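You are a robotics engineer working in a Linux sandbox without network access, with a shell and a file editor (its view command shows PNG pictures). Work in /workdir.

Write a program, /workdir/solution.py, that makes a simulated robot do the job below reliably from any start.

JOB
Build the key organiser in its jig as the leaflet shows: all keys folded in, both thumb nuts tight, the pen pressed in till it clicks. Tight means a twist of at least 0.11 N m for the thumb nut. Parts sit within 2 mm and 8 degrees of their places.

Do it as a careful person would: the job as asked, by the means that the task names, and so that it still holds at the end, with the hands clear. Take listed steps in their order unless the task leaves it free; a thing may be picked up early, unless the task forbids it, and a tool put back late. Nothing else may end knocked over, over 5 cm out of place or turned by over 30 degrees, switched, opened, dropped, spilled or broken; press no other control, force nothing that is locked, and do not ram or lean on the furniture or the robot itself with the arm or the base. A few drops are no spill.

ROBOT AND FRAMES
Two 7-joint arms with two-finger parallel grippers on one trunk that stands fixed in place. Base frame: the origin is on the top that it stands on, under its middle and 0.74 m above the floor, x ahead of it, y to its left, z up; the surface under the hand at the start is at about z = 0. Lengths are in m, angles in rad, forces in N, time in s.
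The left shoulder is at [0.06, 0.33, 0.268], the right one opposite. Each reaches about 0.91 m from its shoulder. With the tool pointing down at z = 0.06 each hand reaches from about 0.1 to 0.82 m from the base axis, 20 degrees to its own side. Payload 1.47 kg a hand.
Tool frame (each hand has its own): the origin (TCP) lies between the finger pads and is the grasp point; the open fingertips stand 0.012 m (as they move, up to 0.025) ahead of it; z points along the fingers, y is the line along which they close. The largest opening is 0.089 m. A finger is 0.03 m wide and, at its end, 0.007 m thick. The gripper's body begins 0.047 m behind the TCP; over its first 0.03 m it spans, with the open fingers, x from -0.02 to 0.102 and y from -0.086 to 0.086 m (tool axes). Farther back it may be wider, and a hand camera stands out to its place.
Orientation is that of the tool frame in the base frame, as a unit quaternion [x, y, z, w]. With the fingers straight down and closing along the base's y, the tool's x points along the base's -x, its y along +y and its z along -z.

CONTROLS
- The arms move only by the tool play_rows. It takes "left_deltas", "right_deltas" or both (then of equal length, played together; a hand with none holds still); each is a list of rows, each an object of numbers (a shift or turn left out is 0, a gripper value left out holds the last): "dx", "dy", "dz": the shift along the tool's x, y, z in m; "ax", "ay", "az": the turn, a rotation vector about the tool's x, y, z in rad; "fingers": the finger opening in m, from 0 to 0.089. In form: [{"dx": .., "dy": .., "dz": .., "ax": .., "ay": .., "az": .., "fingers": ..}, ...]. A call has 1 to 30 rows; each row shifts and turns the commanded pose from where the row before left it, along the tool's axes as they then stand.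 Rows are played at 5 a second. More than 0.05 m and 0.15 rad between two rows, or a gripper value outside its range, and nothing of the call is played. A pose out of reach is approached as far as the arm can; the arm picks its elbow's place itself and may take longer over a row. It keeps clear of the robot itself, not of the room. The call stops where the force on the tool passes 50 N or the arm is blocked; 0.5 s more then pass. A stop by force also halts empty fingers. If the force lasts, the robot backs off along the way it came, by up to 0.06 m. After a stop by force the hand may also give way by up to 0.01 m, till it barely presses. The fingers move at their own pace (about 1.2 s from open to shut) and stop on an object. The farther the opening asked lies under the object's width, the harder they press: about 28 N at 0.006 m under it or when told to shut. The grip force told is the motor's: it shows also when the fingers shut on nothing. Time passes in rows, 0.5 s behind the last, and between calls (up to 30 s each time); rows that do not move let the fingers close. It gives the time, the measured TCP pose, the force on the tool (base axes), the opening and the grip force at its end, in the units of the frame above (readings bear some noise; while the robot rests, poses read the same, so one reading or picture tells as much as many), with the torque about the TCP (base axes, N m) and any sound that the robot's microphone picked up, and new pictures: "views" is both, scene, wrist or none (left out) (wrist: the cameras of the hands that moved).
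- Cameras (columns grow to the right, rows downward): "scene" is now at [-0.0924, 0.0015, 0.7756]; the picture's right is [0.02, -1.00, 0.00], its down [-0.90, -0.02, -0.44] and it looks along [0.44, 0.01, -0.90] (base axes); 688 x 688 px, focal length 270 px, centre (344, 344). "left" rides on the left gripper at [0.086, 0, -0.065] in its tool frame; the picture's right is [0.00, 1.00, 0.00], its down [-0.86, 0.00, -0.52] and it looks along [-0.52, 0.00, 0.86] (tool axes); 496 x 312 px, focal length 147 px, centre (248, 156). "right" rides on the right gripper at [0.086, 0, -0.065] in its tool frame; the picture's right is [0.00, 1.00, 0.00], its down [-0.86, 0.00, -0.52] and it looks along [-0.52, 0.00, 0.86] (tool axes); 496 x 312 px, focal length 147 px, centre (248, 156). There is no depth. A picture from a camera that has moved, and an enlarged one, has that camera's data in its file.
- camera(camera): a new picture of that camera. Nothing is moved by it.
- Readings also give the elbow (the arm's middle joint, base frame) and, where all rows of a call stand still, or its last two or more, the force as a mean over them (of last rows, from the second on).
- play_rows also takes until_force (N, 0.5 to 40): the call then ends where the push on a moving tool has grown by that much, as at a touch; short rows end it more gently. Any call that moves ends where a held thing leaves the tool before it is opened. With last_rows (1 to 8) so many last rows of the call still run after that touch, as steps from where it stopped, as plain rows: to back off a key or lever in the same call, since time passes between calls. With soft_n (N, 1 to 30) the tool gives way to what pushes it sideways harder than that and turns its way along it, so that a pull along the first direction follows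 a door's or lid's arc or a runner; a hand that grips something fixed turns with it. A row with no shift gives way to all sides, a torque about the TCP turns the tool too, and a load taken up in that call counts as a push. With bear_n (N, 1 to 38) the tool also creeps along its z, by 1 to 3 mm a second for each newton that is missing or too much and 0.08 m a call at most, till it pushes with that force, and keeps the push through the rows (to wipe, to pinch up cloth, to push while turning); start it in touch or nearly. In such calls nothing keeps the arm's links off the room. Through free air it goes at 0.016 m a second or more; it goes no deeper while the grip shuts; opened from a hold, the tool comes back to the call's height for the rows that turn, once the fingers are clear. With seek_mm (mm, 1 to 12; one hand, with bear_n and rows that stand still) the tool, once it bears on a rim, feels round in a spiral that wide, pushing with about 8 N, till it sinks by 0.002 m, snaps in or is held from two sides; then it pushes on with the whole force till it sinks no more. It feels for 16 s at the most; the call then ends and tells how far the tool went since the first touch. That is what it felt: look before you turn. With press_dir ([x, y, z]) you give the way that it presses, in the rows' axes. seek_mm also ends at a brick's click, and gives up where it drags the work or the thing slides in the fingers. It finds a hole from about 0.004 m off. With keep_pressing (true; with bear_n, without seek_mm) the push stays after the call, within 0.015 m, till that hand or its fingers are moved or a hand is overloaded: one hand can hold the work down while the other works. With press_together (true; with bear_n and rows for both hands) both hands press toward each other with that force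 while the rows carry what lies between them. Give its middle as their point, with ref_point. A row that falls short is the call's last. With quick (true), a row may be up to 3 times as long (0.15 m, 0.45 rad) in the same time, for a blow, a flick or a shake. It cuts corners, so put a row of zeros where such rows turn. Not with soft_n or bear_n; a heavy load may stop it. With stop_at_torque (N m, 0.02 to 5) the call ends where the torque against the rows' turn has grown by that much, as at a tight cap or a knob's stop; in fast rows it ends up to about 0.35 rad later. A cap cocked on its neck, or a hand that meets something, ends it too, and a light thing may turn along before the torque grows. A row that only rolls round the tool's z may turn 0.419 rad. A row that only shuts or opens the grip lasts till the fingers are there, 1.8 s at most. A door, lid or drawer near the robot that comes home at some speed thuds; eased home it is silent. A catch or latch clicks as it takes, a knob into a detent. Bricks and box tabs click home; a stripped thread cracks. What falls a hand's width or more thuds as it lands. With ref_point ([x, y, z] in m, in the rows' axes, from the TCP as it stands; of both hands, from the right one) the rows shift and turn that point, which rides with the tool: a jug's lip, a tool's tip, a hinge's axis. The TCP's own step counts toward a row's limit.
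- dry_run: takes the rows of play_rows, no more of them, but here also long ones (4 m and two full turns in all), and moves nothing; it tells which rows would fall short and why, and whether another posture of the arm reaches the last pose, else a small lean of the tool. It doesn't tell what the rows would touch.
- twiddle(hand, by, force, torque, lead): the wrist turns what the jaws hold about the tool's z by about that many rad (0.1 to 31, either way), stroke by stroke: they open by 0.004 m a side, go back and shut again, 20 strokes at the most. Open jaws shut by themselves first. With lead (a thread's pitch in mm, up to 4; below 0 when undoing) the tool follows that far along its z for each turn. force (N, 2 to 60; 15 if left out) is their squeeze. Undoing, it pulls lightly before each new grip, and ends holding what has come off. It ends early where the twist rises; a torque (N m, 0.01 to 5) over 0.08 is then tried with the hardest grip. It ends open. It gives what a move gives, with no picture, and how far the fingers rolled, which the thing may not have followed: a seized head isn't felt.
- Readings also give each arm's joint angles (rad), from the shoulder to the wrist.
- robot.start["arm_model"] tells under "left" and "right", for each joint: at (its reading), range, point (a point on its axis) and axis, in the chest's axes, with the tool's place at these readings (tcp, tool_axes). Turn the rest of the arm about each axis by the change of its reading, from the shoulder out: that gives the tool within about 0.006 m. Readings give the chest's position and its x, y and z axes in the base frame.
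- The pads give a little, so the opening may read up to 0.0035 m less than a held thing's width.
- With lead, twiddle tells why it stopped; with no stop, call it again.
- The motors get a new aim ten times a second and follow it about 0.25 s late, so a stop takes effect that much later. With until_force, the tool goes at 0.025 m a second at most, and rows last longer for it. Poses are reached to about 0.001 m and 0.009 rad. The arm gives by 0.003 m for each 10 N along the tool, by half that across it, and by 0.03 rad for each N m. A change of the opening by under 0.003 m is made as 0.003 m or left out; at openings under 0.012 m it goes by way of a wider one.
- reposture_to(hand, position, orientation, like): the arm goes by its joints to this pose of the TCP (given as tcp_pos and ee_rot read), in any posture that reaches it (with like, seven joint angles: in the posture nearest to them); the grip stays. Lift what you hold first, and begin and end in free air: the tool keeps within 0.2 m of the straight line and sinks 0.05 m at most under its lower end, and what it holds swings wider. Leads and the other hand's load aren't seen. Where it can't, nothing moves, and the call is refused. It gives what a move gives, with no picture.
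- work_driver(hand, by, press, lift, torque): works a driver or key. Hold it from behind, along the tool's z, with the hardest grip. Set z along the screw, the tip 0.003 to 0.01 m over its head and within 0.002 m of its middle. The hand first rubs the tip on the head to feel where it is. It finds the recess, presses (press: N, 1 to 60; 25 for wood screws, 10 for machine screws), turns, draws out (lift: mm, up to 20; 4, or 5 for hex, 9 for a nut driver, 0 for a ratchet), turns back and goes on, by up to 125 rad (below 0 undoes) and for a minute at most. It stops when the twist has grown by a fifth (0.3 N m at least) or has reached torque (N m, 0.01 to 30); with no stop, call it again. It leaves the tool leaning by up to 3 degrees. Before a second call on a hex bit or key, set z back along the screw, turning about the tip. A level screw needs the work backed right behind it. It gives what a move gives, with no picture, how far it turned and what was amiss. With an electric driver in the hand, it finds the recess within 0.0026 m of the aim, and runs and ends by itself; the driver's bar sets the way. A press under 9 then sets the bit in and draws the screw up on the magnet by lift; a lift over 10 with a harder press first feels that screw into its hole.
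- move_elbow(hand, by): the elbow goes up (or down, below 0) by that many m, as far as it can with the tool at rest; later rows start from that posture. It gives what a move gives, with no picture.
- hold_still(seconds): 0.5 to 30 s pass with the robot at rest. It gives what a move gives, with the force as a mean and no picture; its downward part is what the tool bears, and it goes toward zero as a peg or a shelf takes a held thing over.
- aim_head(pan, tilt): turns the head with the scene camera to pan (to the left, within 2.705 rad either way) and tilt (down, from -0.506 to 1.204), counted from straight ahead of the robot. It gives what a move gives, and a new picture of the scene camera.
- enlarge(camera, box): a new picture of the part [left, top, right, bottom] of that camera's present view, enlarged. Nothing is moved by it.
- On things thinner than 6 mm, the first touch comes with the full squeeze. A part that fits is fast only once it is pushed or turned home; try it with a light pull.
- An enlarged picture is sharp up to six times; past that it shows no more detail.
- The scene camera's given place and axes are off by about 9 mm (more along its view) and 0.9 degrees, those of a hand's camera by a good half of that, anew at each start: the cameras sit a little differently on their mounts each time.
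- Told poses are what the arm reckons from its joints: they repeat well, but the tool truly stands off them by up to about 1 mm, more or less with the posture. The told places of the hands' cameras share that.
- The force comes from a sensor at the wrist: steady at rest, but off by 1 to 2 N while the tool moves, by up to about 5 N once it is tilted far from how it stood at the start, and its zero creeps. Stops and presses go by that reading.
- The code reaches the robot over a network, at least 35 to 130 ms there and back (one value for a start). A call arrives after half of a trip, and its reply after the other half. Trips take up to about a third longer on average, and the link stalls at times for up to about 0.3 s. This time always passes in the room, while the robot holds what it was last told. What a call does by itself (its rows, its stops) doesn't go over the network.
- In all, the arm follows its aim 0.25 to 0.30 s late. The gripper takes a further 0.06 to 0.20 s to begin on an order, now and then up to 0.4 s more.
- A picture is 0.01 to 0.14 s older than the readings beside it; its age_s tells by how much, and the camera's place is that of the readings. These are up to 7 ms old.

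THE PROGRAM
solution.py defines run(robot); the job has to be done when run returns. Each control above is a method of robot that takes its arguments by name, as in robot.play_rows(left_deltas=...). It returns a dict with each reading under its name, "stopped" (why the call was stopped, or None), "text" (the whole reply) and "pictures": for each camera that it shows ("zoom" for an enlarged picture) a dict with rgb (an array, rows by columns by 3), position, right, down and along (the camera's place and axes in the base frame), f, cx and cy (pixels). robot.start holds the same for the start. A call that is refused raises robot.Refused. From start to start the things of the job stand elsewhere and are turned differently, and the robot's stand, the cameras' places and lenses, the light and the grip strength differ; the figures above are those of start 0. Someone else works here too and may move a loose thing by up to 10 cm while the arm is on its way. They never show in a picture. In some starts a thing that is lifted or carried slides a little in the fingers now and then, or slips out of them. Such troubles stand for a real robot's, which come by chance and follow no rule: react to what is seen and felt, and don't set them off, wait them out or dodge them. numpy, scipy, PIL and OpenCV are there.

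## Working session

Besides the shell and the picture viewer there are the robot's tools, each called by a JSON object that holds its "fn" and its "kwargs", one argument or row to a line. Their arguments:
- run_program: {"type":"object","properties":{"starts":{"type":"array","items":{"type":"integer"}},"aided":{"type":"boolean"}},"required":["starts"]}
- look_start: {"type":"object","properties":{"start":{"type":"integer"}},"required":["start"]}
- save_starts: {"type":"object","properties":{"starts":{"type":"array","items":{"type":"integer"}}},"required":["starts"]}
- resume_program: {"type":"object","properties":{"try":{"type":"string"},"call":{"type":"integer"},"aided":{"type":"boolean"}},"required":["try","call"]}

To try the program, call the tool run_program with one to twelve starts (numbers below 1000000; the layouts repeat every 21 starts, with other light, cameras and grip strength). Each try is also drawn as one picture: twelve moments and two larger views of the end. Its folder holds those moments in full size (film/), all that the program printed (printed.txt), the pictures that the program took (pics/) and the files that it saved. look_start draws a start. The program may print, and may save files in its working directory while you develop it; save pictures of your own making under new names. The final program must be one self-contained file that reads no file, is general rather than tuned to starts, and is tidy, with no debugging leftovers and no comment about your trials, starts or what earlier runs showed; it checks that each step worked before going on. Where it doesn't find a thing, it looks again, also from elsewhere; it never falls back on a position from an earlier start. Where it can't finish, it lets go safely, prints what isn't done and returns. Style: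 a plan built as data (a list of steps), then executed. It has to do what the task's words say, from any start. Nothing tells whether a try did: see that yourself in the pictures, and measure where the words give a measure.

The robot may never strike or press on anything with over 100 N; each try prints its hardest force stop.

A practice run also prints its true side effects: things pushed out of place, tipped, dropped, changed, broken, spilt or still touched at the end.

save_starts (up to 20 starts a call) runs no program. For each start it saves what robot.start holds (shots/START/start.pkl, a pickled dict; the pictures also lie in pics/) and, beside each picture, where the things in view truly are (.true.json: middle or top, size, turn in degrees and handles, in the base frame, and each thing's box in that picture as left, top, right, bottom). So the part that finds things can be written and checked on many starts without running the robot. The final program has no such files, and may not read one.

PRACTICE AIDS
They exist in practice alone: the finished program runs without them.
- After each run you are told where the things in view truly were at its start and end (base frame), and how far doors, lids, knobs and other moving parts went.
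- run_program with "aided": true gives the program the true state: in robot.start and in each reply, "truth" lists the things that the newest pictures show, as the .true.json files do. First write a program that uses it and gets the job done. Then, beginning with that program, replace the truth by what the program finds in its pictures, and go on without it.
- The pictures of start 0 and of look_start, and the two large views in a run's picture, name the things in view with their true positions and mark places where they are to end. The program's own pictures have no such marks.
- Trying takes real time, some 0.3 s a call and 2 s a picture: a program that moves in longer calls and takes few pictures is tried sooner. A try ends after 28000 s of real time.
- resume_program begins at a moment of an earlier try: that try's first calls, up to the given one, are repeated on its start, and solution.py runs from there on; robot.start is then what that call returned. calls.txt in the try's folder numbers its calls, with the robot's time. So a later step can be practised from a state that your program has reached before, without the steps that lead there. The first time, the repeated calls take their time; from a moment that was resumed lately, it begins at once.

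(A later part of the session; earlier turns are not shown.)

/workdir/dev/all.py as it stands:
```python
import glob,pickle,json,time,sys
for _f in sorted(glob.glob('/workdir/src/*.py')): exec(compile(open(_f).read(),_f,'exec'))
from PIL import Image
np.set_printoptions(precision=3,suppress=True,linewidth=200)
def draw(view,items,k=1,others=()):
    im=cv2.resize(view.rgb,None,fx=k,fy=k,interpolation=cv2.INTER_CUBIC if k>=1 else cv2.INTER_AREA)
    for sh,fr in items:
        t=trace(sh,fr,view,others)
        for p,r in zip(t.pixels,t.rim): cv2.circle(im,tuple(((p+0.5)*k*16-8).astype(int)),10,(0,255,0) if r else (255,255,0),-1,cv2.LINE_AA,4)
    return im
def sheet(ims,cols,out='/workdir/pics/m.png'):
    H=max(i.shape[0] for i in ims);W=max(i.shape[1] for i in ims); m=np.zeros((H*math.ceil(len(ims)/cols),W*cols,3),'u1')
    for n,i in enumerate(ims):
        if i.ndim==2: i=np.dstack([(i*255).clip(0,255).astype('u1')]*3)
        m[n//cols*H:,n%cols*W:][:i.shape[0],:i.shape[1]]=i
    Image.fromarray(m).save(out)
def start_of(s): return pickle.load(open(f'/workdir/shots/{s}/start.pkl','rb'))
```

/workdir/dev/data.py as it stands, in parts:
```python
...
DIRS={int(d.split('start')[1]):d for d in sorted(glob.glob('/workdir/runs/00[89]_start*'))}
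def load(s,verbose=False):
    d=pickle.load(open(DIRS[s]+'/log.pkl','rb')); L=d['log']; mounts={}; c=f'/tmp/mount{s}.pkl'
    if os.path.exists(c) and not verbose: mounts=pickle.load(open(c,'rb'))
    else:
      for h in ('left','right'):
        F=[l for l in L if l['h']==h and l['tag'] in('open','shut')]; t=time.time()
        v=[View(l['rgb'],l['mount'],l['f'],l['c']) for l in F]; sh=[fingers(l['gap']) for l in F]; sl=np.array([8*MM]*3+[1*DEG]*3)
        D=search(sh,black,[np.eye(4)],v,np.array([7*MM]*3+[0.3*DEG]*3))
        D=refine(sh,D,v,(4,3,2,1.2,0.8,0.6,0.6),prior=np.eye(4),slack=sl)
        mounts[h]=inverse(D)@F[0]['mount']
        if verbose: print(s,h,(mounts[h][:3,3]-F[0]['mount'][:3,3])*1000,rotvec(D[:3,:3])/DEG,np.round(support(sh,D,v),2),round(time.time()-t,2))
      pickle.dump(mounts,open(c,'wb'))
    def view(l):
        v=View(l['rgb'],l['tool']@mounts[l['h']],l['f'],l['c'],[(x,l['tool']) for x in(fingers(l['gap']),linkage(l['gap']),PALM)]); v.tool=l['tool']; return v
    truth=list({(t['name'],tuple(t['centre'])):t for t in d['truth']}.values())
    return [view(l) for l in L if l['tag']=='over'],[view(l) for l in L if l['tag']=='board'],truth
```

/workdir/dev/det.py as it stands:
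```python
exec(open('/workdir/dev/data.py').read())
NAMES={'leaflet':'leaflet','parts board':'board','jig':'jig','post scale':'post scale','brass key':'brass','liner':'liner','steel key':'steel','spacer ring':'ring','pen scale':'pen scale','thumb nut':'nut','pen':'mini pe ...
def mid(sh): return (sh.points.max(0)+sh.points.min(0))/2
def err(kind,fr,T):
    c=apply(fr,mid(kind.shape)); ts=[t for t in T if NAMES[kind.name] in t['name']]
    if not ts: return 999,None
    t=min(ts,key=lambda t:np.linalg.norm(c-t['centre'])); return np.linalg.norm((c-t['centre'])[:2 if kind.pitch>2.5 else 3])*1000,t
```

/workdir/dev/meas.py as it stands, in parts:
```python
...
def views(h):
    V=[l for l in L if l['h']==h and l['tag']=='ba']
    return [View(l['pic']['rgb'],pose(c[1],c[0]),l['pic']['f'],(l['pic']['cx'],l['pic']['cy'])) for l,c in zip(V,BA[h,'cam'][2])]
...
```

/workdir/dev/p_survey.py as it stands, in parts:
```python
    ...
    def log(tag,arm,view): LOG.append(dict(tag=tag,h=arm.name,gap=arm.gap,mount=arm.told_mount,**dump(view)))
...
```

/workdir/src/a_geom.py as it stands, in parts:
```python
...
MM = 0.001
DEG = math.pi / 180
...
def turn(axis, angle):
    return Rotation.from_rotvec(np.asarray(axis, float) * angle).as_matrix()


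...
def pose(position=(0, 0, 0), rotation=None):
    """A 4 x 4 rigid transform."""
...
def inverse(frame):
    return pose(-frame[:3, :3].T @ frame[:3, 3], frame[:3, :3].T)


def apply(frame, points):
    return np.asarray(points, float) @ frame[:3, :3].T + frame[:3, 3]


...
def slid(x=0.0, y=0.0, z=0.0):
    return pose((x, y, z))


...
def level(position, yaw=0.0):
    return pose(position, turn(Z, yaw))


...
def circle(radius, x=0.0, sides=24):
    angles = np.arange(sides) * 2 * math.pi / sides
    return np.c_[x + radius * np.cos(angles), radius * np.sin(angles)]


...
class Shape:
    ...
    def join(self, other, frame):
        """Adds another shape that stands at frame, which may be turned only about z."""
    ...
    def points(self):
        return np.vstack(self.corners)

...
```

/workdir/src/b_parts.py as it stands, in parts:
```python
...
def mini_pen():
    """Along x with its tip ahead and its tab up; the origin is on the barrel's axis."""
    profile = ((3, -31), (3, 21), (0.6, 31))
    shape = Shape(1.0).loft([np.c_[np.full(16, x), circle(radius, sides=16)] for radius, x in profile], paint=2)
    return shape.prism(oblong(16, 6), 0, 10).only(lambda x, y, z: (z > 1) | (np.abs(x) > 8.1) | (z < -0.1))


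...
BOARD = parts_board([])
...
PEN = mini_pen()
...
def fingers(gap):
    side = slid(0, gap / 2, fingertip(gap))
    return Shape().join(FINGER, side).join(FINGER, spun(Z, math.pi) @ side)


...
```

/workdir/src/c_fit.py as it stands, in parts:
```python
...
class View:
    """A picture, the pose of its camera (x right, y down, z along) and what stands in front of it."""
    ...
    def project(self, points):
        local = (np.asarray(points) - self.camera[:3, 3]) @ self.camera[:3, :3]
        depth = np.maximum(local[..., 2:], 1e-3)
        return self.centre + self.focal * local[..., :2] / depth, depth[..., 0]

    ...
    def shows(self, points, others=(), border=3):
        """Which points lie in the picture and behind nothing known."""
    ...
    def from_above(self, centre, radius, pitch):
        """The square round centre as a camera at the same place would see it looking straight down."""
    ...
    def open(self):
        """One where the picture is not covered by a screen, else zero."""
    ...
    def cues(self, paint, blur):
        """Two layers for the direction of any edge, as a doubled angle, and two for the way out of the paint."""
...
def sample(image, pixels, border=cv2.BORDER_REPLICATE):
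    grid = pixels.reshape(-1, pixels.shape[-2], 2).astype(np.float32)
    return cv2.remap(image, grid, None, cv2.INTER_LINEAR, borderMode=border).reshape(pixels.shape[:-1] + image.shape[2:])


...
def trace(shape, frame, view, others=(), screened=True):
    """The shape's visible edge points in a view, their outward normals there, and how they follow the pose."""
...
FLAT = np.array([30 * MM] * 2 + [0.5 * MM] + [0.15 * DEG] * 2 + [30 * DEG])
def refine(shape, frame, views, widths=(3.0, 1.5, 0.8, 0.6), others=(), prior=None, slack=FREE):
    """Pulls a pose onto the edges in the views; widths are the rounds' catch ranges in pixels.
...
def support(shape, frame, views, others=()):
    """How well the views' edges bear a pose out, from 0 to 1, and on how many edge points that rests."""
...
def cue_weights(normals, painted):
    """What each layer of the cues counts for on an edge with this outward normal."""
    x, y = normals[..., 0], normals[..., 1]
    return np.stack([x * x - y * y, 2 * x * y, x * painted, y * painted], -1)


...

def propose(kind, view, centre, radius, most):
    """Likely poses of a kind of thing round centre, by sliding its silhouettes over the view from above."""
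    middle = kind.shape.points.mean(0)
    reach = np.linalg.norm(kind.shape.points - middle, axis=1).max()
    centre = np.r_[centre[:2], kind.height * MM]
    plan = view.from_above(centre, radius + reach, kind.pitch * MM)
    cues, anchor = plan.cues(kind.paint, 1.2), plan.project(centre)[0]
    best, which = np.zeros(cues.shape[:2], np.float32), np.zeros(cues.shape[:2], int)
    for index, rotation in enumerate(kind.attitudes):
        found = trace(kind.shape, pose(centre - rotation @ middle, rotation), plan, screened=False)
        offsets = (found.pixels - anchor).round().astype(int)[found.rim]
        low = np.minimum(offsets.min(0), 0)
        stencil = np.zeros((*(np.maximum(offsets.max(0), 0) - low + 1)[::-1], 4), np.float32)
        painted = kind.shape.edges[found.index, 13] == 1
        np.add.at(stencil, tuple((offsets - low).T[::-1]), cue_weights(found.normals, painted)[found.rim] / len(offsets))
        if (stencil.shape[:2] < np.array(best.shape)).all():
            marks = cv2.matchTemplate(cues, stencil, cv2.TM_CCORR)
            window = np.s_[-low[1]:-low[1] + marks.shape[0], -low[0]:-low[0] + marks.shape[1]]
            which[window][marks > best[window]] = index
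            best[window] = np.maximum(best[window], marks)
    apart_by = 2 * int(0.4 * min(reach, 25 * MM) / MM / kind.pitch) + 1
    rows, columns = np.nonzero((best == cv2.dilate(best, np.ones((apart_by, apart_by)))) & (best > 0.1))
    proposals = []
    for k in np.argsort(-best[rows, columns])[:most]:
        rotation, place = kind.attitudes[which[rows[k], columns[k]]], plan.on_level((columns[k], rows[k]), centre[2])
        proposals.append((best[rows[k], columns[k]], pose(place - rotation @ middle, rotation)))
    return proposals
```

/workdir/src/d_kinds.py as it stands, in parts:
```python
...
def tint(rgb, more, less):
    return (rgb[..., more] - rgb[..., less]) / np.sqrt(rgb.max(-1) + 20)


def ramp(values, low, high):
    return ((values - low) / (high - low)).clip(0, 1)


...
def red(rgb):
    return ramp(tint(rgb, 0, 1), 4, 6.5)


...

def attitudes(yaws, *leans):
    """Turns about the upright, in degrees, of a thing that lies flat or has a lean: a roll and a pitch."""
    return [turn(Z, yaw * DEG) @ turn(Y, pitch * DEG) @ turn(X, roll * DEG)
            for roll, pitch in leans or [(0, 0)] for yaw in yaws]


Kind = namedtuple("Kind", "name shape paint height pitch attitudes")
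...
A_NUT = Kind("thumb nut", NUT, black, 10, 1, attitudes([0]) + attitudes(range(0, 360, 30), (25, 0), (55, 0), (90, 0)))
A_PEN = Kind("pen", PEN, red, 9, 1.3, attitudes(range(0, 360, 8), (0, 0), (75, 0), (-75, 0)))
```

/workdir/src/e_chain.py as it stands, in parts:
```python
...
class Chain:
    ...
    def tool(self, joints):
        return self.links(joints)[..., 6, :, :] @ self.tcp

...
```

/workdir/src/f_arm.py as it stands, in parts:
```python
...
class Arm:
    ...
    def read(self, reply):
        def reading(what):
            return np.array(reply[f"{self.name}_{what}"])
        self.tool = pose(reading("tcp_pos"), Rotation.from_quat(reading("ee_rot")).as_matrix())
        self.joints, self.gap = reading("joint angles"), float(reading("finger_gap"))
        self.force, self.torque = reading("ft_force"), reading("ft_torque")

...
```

View /workdir/pics/m.png

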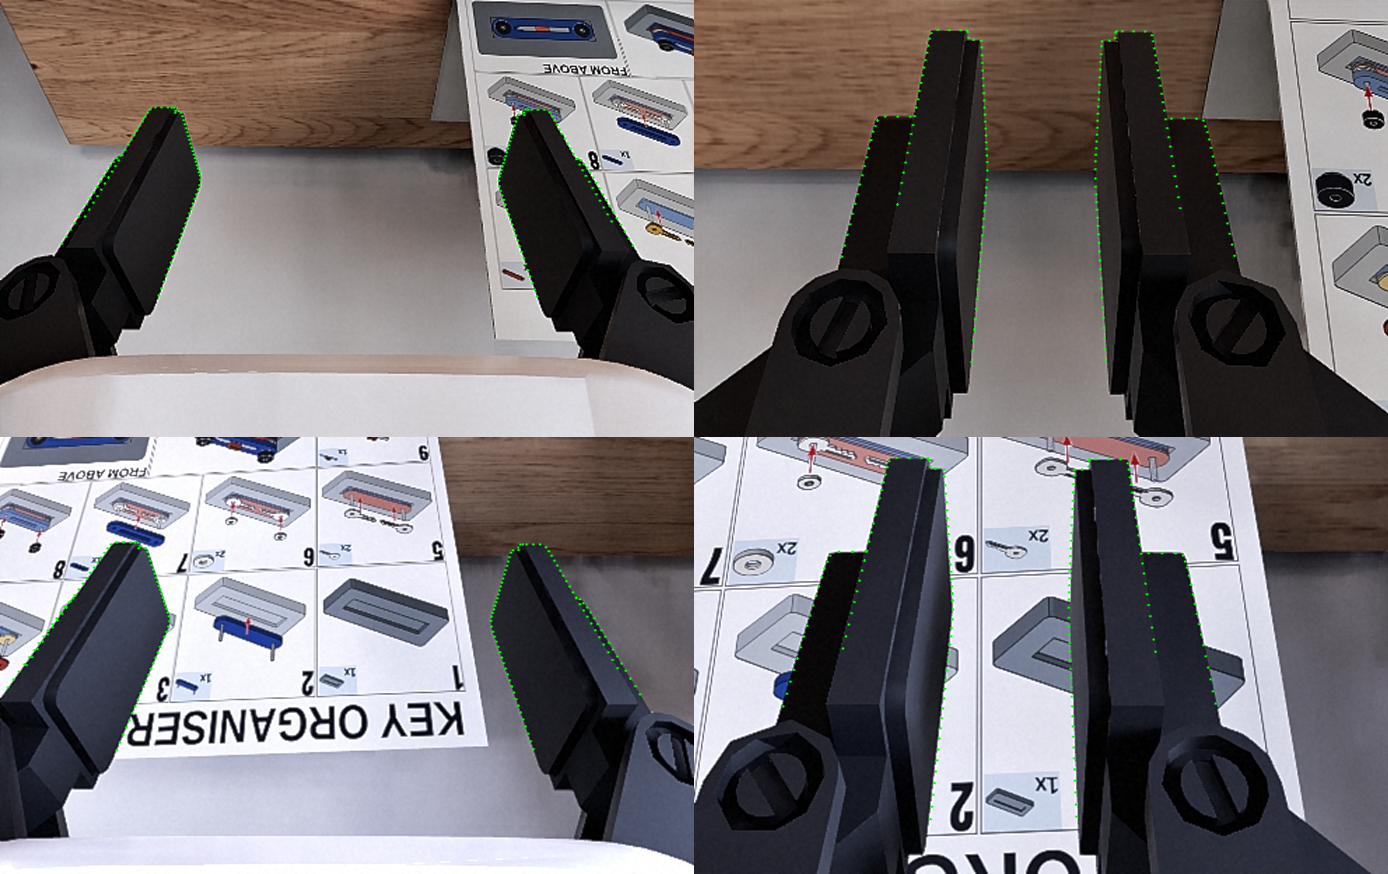

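```bash
cd /workdir; export OMP_NUM_THREADS=1; cat > /tmp/b.py <<'E'
exec(open('/workdir/dev/det.py').read())
# reference: best camera rotation (about the fingertips) from board/jig truth in all views of that hand
for s in DIRS:
    O,B,T=load(s); L=pickle.load(open(DIRS[s]+'/log.pkl','rb'))['log']; M=pickle.load(open(f'/tmp/mount{s}.pkl','rb'))
    for h in ('left','right'):
        F=[l for l in L if l['h']==h and l['tag'] in('open','shut')]; out=[]
        bl=[l for l in L if l['h']==h and l['tag']=='board']
        for g in (F[1]['gap'],0.0178,0.018,0.0182):
            v=[View(l['rgb'],l['mount'],l['f'],l['c']) for l in F]; sh=[fingers(F[0]['gap']),fingers(g)]; sl=np.array([8*MM]*3+[1*DEG]*3)
            D=refine(sh,F[0]['mount']@inverse(M[h]),v,(2,1.2,0.8,0.6,0.6),prior=np.eye(4),slack=sl); m=inverse(D)@F[0]['mount']
            E=[]
            for l in bl:
                vv=View(l['rgb'],l['tool']@m,l['f'],l['c']); t=min([t for t in T if 'board' in t['name']],key=lambda t:np.linalg.norm(np.array(t['centre'][:2])-l['tool'][:2,3]))
                f0=level(t['centre'][:2]+[0.0006],t['yaw']*DEG); f=refine(BOARD,f0,[vv],(6,4,2,1,.6),slack=FLAT); E.append(l['tool'][:3,:3].T@(f[:3,3]-f0[:3,3])*1000)
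            out.append(f"{support(sh,D,v)[0]:.2f} "+(str(np.round(np.mean(E,0)[:2],1)) if E else ''))
        print(s,h,F[1]['gap'],' | '.join(out))
E
python3 /tmp/b.py
```

```text
0 left 0.0184 0.76 [ 1.4 -0.3] | 0.54 [-0.6  1.4] | 0.62 [0.3 0. ] | 0.72 [-0.2 -0.3]
0 right 0.0175 0.68 [-3.2 -0.2] | 0.87 [-0.7  0. ] | 0.87 [1. 0.] | 0.74 [ 2.5 -0. ]
17 left 0.0176 0.73  | 0.85  | 0.86  | 0.73 
17 right 0.0176 0.84 [-2.  -0.1] | 0.90 [-0.4  0. ] | 0.81 [1.2 0.1] | 0.64 [2.7 0.3]
11 left 0.0175 0.66 [-0.1 -0.4] | 0.84 [0.8 0.2] | 0.84 [2.6 0.2] | 0.71 [4.4 0.2]
11 right 0.0181 0.67 [ 0.3 -0.3] | 0.67 [-1.5 -0.4] | 0.69 [-0.3 -0.3] | 0.62 [ 0.7 -0.3]
12 left 0.0176 0.75 [-0.4  0.3] | 0.83 [1.1 0.3] | 0.79 [2.8 0.3] | 0.65 [4.3 0.4]
12 right 0.018 0.71 [ 1.7 -0.1] | 0.66 [ 0.8 -0.3] | 0.71 [ 1.7 -0.1] | 0.66 [2.8 0.2]
13 left 0.0184 0.84 [3.3 0.4] | 0.61 [3.6 0.1] | 0.56 [0.2 0.3] | 0.71 [1.8 0.3]
13 right 0.0176 0.77 [-0.7 -0.9] | 0.83 [ 0.9 -0.8] | 0.76 [ 2.5 -0.8] | 0.62 [ 3.9 -0.9]
14 left 0.0177 0.76 [0.3 0.4] | 0.71 [1.  0.4] | 0.55 [2.2 0.4] | 0.54 [0.2 1.7]
14 right 0.0177 0.84 [-1.2  0.2] | 0.85 [-0.4  0.3] | 0.78 [1.  0.5] | 0.66 [2.  1.4]
16 left 0.0181 0.85 [0.7 0.1] | 0.85 [1.7 0.2] | 0.88 [-0.1  0.1] | 0.80 [1.5 0.2]
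16 right 0.0181 0.84 [-0.1 -0.8] | 0.66 [-2.2 -1.1] | 0.81 [-1.  -0.9] | 0.84 [ 0.8 -0.8]
19 left 0.0175 0.68 [1.3 0.1] | 0.78 [1.6 0. ] | 0.73 [3.2 0. ] | 0.60 [ 4.6 -0. ]
19 right 0.0175 0.63 [-2.8 -1.2] | 0.73 [-0.3 -0.8] | 0.72 [ 1.1 -0.8] | 0.64 [ 2.7 -0.7]
2 left 0.0176 0.75 [0.  0.4] | 0.77 [1.6 0.3] | 0.66 [3.1 0.3] | 0.59 [1.5 1.3]
2 right 0.0176 0.70 [-3.2 -1. ] | 0.72 [-1.8 -1. ] | 0.66 [-0.3 -1. ] | 0.59 [-1.3 -0.3]
6 left 0.018 0.78 [-1.2  0.1] | 0.63 [-2.6  0.1] | 0.78 [-1.2  0.1] | 0.81 [0.1 0.1]
6 right 0.0177 0.76 [-1.3 -0.3] | 0.76 [-0.5 -0.3] | 0.71 [ 1.1 -0.2] | 0.61 [1.2 0.5]
8 left 0.0175 0.76 [0.6 0.3] | 0.87 [0.1 1.1] | 0.80 [1.6 1.1] | 0.65 [3.4 1.2]
8 right 0.0175 0.83 [ 4.9 -0.2] | 0.80 [ 7.3 -0.1] | 0.64 [ 2.7 -0.2] | 0.64 [5.7 0.2]
9 left 0.0176 0.75 [1.6 0.1] | 0.80 [0.3 0.1] | 0.75 [1.8 0.1] | 0.61 [3.2 0.2]
9 right 0.0176 0.75 [-2.3 -0.4] | 0.84 [-0.7 -0.2] | 0.79 [ 0.8 -0.1] | 0.64 [2.5 0.2]
```

```bash
cd /workdir; export OMP_NUM_THREADS=1
python3 - <<'E'
p='/workdir/src/c_fit.py'; s=open(p).read()
a=s.index('def propose(')
s=s[:a]+'''def propose(kind, view, centre, radius, most):
    """Likely poses of a kind of thing round centre, by sliding its silhouettes over the view from above."""
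    middle = kind.shape.points.mean(0)
    reach = np.linalg.norm(kind.shape.points - middle, axis=1).max()
    centre = np.r_[centre[:2], kind.height * MM]
    plan = view.from_above(centre, radius + reach, kind.pitch * MM)
    anchor, size, pad = plan.project(centre)[0], plan.size[0], int(3 * reach / MM / kind.pitch)
    weights = cue_weights(np.tile(circle(1, sides=16), (2, 1)), np.arange(32) >= 16).astype(np.float32)
    maps = np.pad(np.tensordot(weights, plan.cues(kind.paint, 1.2), (1, 2)), ((0, 0), (pad, pad), (pad, pad)))
    best, which = np.zeros((size, size), np.float32), np.zeros((size, size), int)
    for index, rotation in enumerate(kind.attitudes):
        found = trace(kind.shape, pose(centre - rotation @ middle, rotation), plan, screened=False)
        rim = np.flatnonzero(found.rim)[::1 + found.rim.sum() // 90]
        offsets = (found.pixels[rim] - anchor).round().astype(int).clip(-pad, pad) + pad
        layers = np.round(np.arctan2(*found.normals[rim].T[::-1]) * 8 / math.pi).astype(int) % 16
        marks = np.zeros_like(best)
        for (x, y), layer in zip(offsets, layers + 16 * (kind.shape.edges[found.index[rim], 13] == 1)):
            marks += maps[layer, y:y + size, x:x + size]
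        marks /= len(rim)
        which[marks > best] = index
        best = np.maximum(best, marks)
'''+s[s.index('    apart_by = 2 *'):]
open(p,'w').write(s)
p='/workdir/src/d_kinds.py'; s=open(p).read()
s=s.replace('''def attitudes(''','''def steel_or_orange(rgb):
    steel = ramp(tint(rgb, 2, 0), -3.2, -1.2) * ramp(tint(rgb, 2, 0), 2.4, 1.2)
    return np.maximum(red(rgb), steel * ramp(rgb.max(-1), 40, 90))


def attitudes(''').replace('A_PEN = Kind("pen", PEN, red,','A_PEN = Kind("pen", PEN, steel_or_orange,')
open(p,'w').write(s)
p='/workdir/src/b_parts.py'; s=open(p).read()
s=s.replace('''for radius, x in profile], paint=2)
    return shape.prism''','''for radius, x in profile])
    return shape.prism''')
open(p,'w').write(s)
p='/workdir/dev/data.py'; s=open(p).read()
s=s.replace('''        if verbose: print''','''        T=list({(t['name'],tuple(t['centre'])):t for t in d['truth']}.values())
        for it in range(3):
            E=[]
            for l in [l for l in L if l['h']==h and l['tag']=='board']:
                vv=View(l['rgb'],l['tool']@mounts[h],l['f'],l['c']); t=min([t for t in T if 'board' in t['name']],key=lambda t:np.linalg.norm(np.array(t['centre'][:2])-l['tool'][:2,3]))
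                f0=level(t['centre'][:2]+[0.0006],t['yaw']*DEG); f=refine(BOARD,f0,[vv],(9,6,4,2,1,.6),slack=FLAT); E.append(l['tool'][:3,:3].T@(f[:3,3]-f0[:3,3]))
            if E:
                e=np.mean(E,0); P=slid(z=0.012); mounts[h]=P@pose(rotation=turn([e[1]/0.25,-e[0]/0.25,0],1))@inverse(P)@mounts[h]
                vv=View(F[0]['rgb'],mounts[h],F[0]['f'],F[0]['c']); mounts[h]=inverse(refine(sh[0],np.eye(4),[vv],(2,1,.6),slack=np.array([.005]*3+[.02*DEG]*2+[.5*DEG])))@mounts[h]
        if verbose: print(np.round(np.array(E)[:,:2]*1000,1).tolist() if E else '',end=' ')
        if verbose: print''')
open(p,'w').write(s)
E
cat > /tmp/b.py <<'E'
exec(open('/workdir/dev/det.py').read())
ims=[]
for s in DIRS:
    if os.path.exists(f'/tmp/mount{s}.pkl'): os.remove(f'/tmp/mount{s}.pkl')
    O,B,T=load(s,s in(0,11))
    t=[t for t in T if 'mini' in t['name']][0]; V=sorted(B,key=lambda v:np.linalg.norm(v.tool[:2,3]-t['centre'][:2]))[:2]
    for v in V:
        p=v.from_above(np.array(t['centre']),0.04,0.0005); ims+=[p.rgb.astype('u1'),steel_or_orange(p.rgb)]
sheet(ims,8)
E
python3 /tmp/b.py
```

```text
[[-3.3, -0.5], [4.9, -0.4], [-1.5, 0.9]] Traceback (most recent call last):
  File "/tmp/b.py", line 5, in <module>
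    O,B,T=load(s,s in(0,11))
          ~~~~^^^^^^^^^^^^^^
  File "<string>", line 24, in load
TypeError: unsupported operand type(s) for -: 'float' and 'dict'
```

View /workdir/pics/m.png

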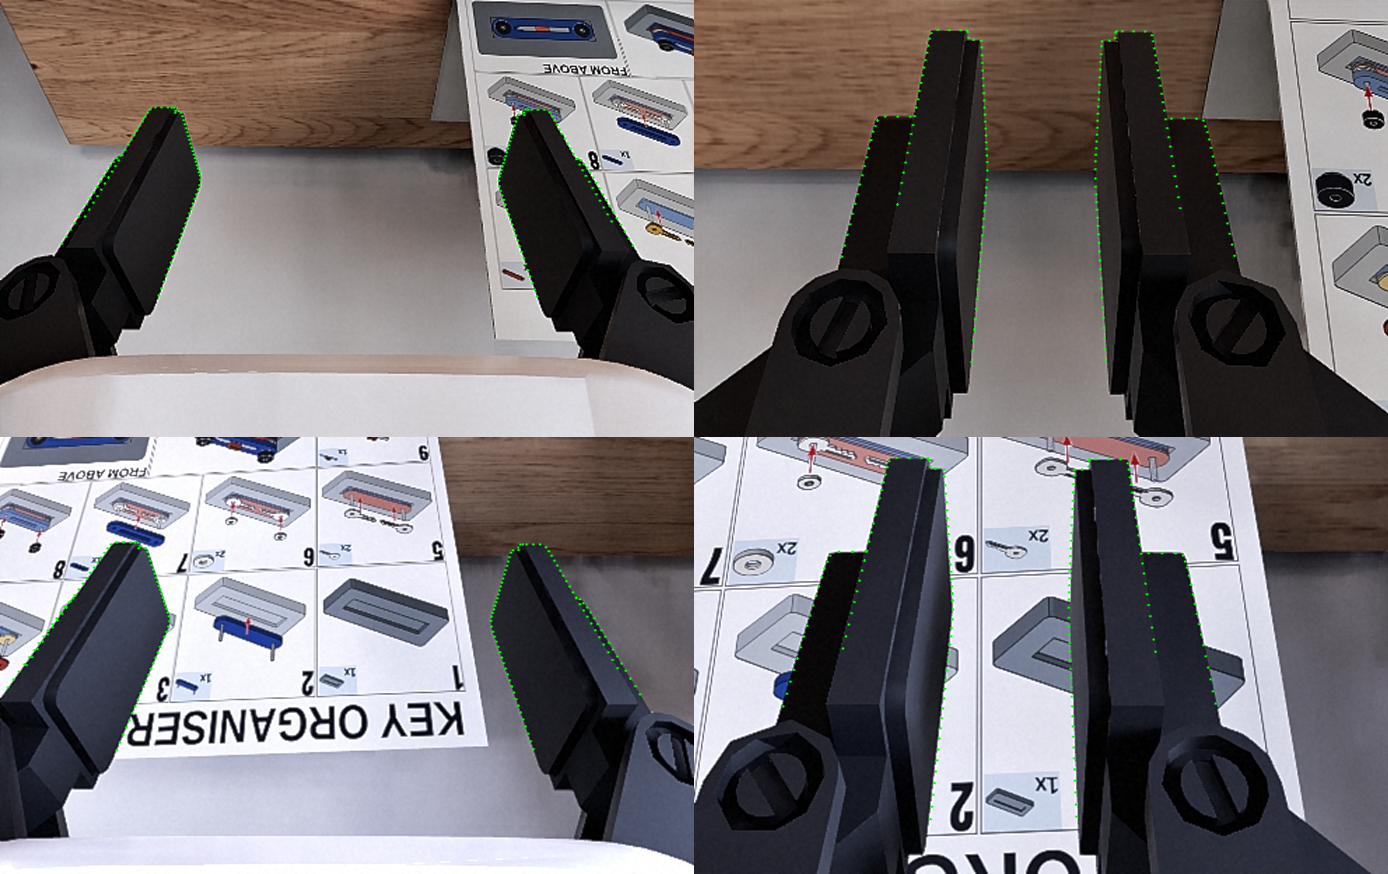

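```bash
cd /workdir; export OMP_NUM_THREADS=1; cat > /tmp/b.py <<'E'
exec(open('/workdir/dev/meas.py').read())
exec(open('/workdir/src/d_kinds.py').read().split('Kind = ')[0])
for h,c in (('left',(0.31,0.33)),('right',(0.31,-0.21))):
    V=views(h); F=level(c+(0,),-90*DEG)
    # profile of the grey paint across each side, at z=8
    for name,o,d,al in (('+x',(0,0),(1,0),(0,1)),('-x',(0,0),(-1,0),(0,1)),('+y',(0,0),(0,1),(1,0)),('-y',(0,0),(0,-1),(1,0))):
        out=[]
        for v in V:
            r=np.arange(68,112,0.1)+(0 if name[1]=='x' else 18); a=np.arange(-50,50,2.)
            P=r[:,None,None]*np.array(d)+a[None,:,None]*np.array(al); W=apply(F,np.dstack([P,0*P[...,0]+8.6])*MM)
            if not v.shows(W[[0,-1]][:,[0,-1]].reshape(-1,3)).all(): continue
            t=np.median(tint(sample(v.tone,v.project(W)[0]),2,0),1); g=np.gradient(cv2.GaussianBlur(t[:,None],(1,0),0,sigmaY=4)[:,0])
            e=(v.camera[:3,3]-W[100,25]); out.append((round(float(e@F[:3,:2]@d/e[2]),2),round(float(r[g.argmin()]),1)))
        print(h,name,sorted(out))
E
python3 /tmp/b.py
```

```text
left +x [(-0.58, 78.1), (-0.5, 78.2), (-0.42, 78.1), (-0.41, 78.1), (-0.31, 78.1)]
left -x [(-1.01, 78.7), (-0.96, 78.6), (-0.94, 79.1), (-0.84, 79.0), (-0.57, 79.0), (-0.49, 79.1), (-0.41, 79.0), (-0.4, 79.0)]
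left +y [(-1.2, 99.8), (-1.19, 99.9), (-1.01, 99.8), (-0.93, 99.8), (-0.92, 99.6), (-0.89, 99.9), (-0.87, 99.9), (-0.85, 99.6), (-0.82, 99.8), (-0.58, 99.8)]
left -y [(-0.99, 96.5)]
right +x [(-1.02, 78.5), (-0.96, 78.1), (-0.96, 78.4), (-0.84, 78.5), (-0.58, 78.3), (-0.48, 78.3), (-0.41, 78.3), (-0.4, 78.2), (-0.31, 78.2)]
right -x [(-0.57, 79.2), (-0.48, 79.3), (-0.4, 79.2), (-0.39, 79.2)]
right +y [(-1.24, 103.9), (-1.21, 103.4), (-1.02, 100.1), (-0.94, 99.3), (-0.93, 99.2), (-0.89, 99.0), (-0.87, 98.8), (-0.86, 99.0), (-0.83, 97.0), (-0.56, 91.9)]
right -y [(-0.99, 98.1)]
```

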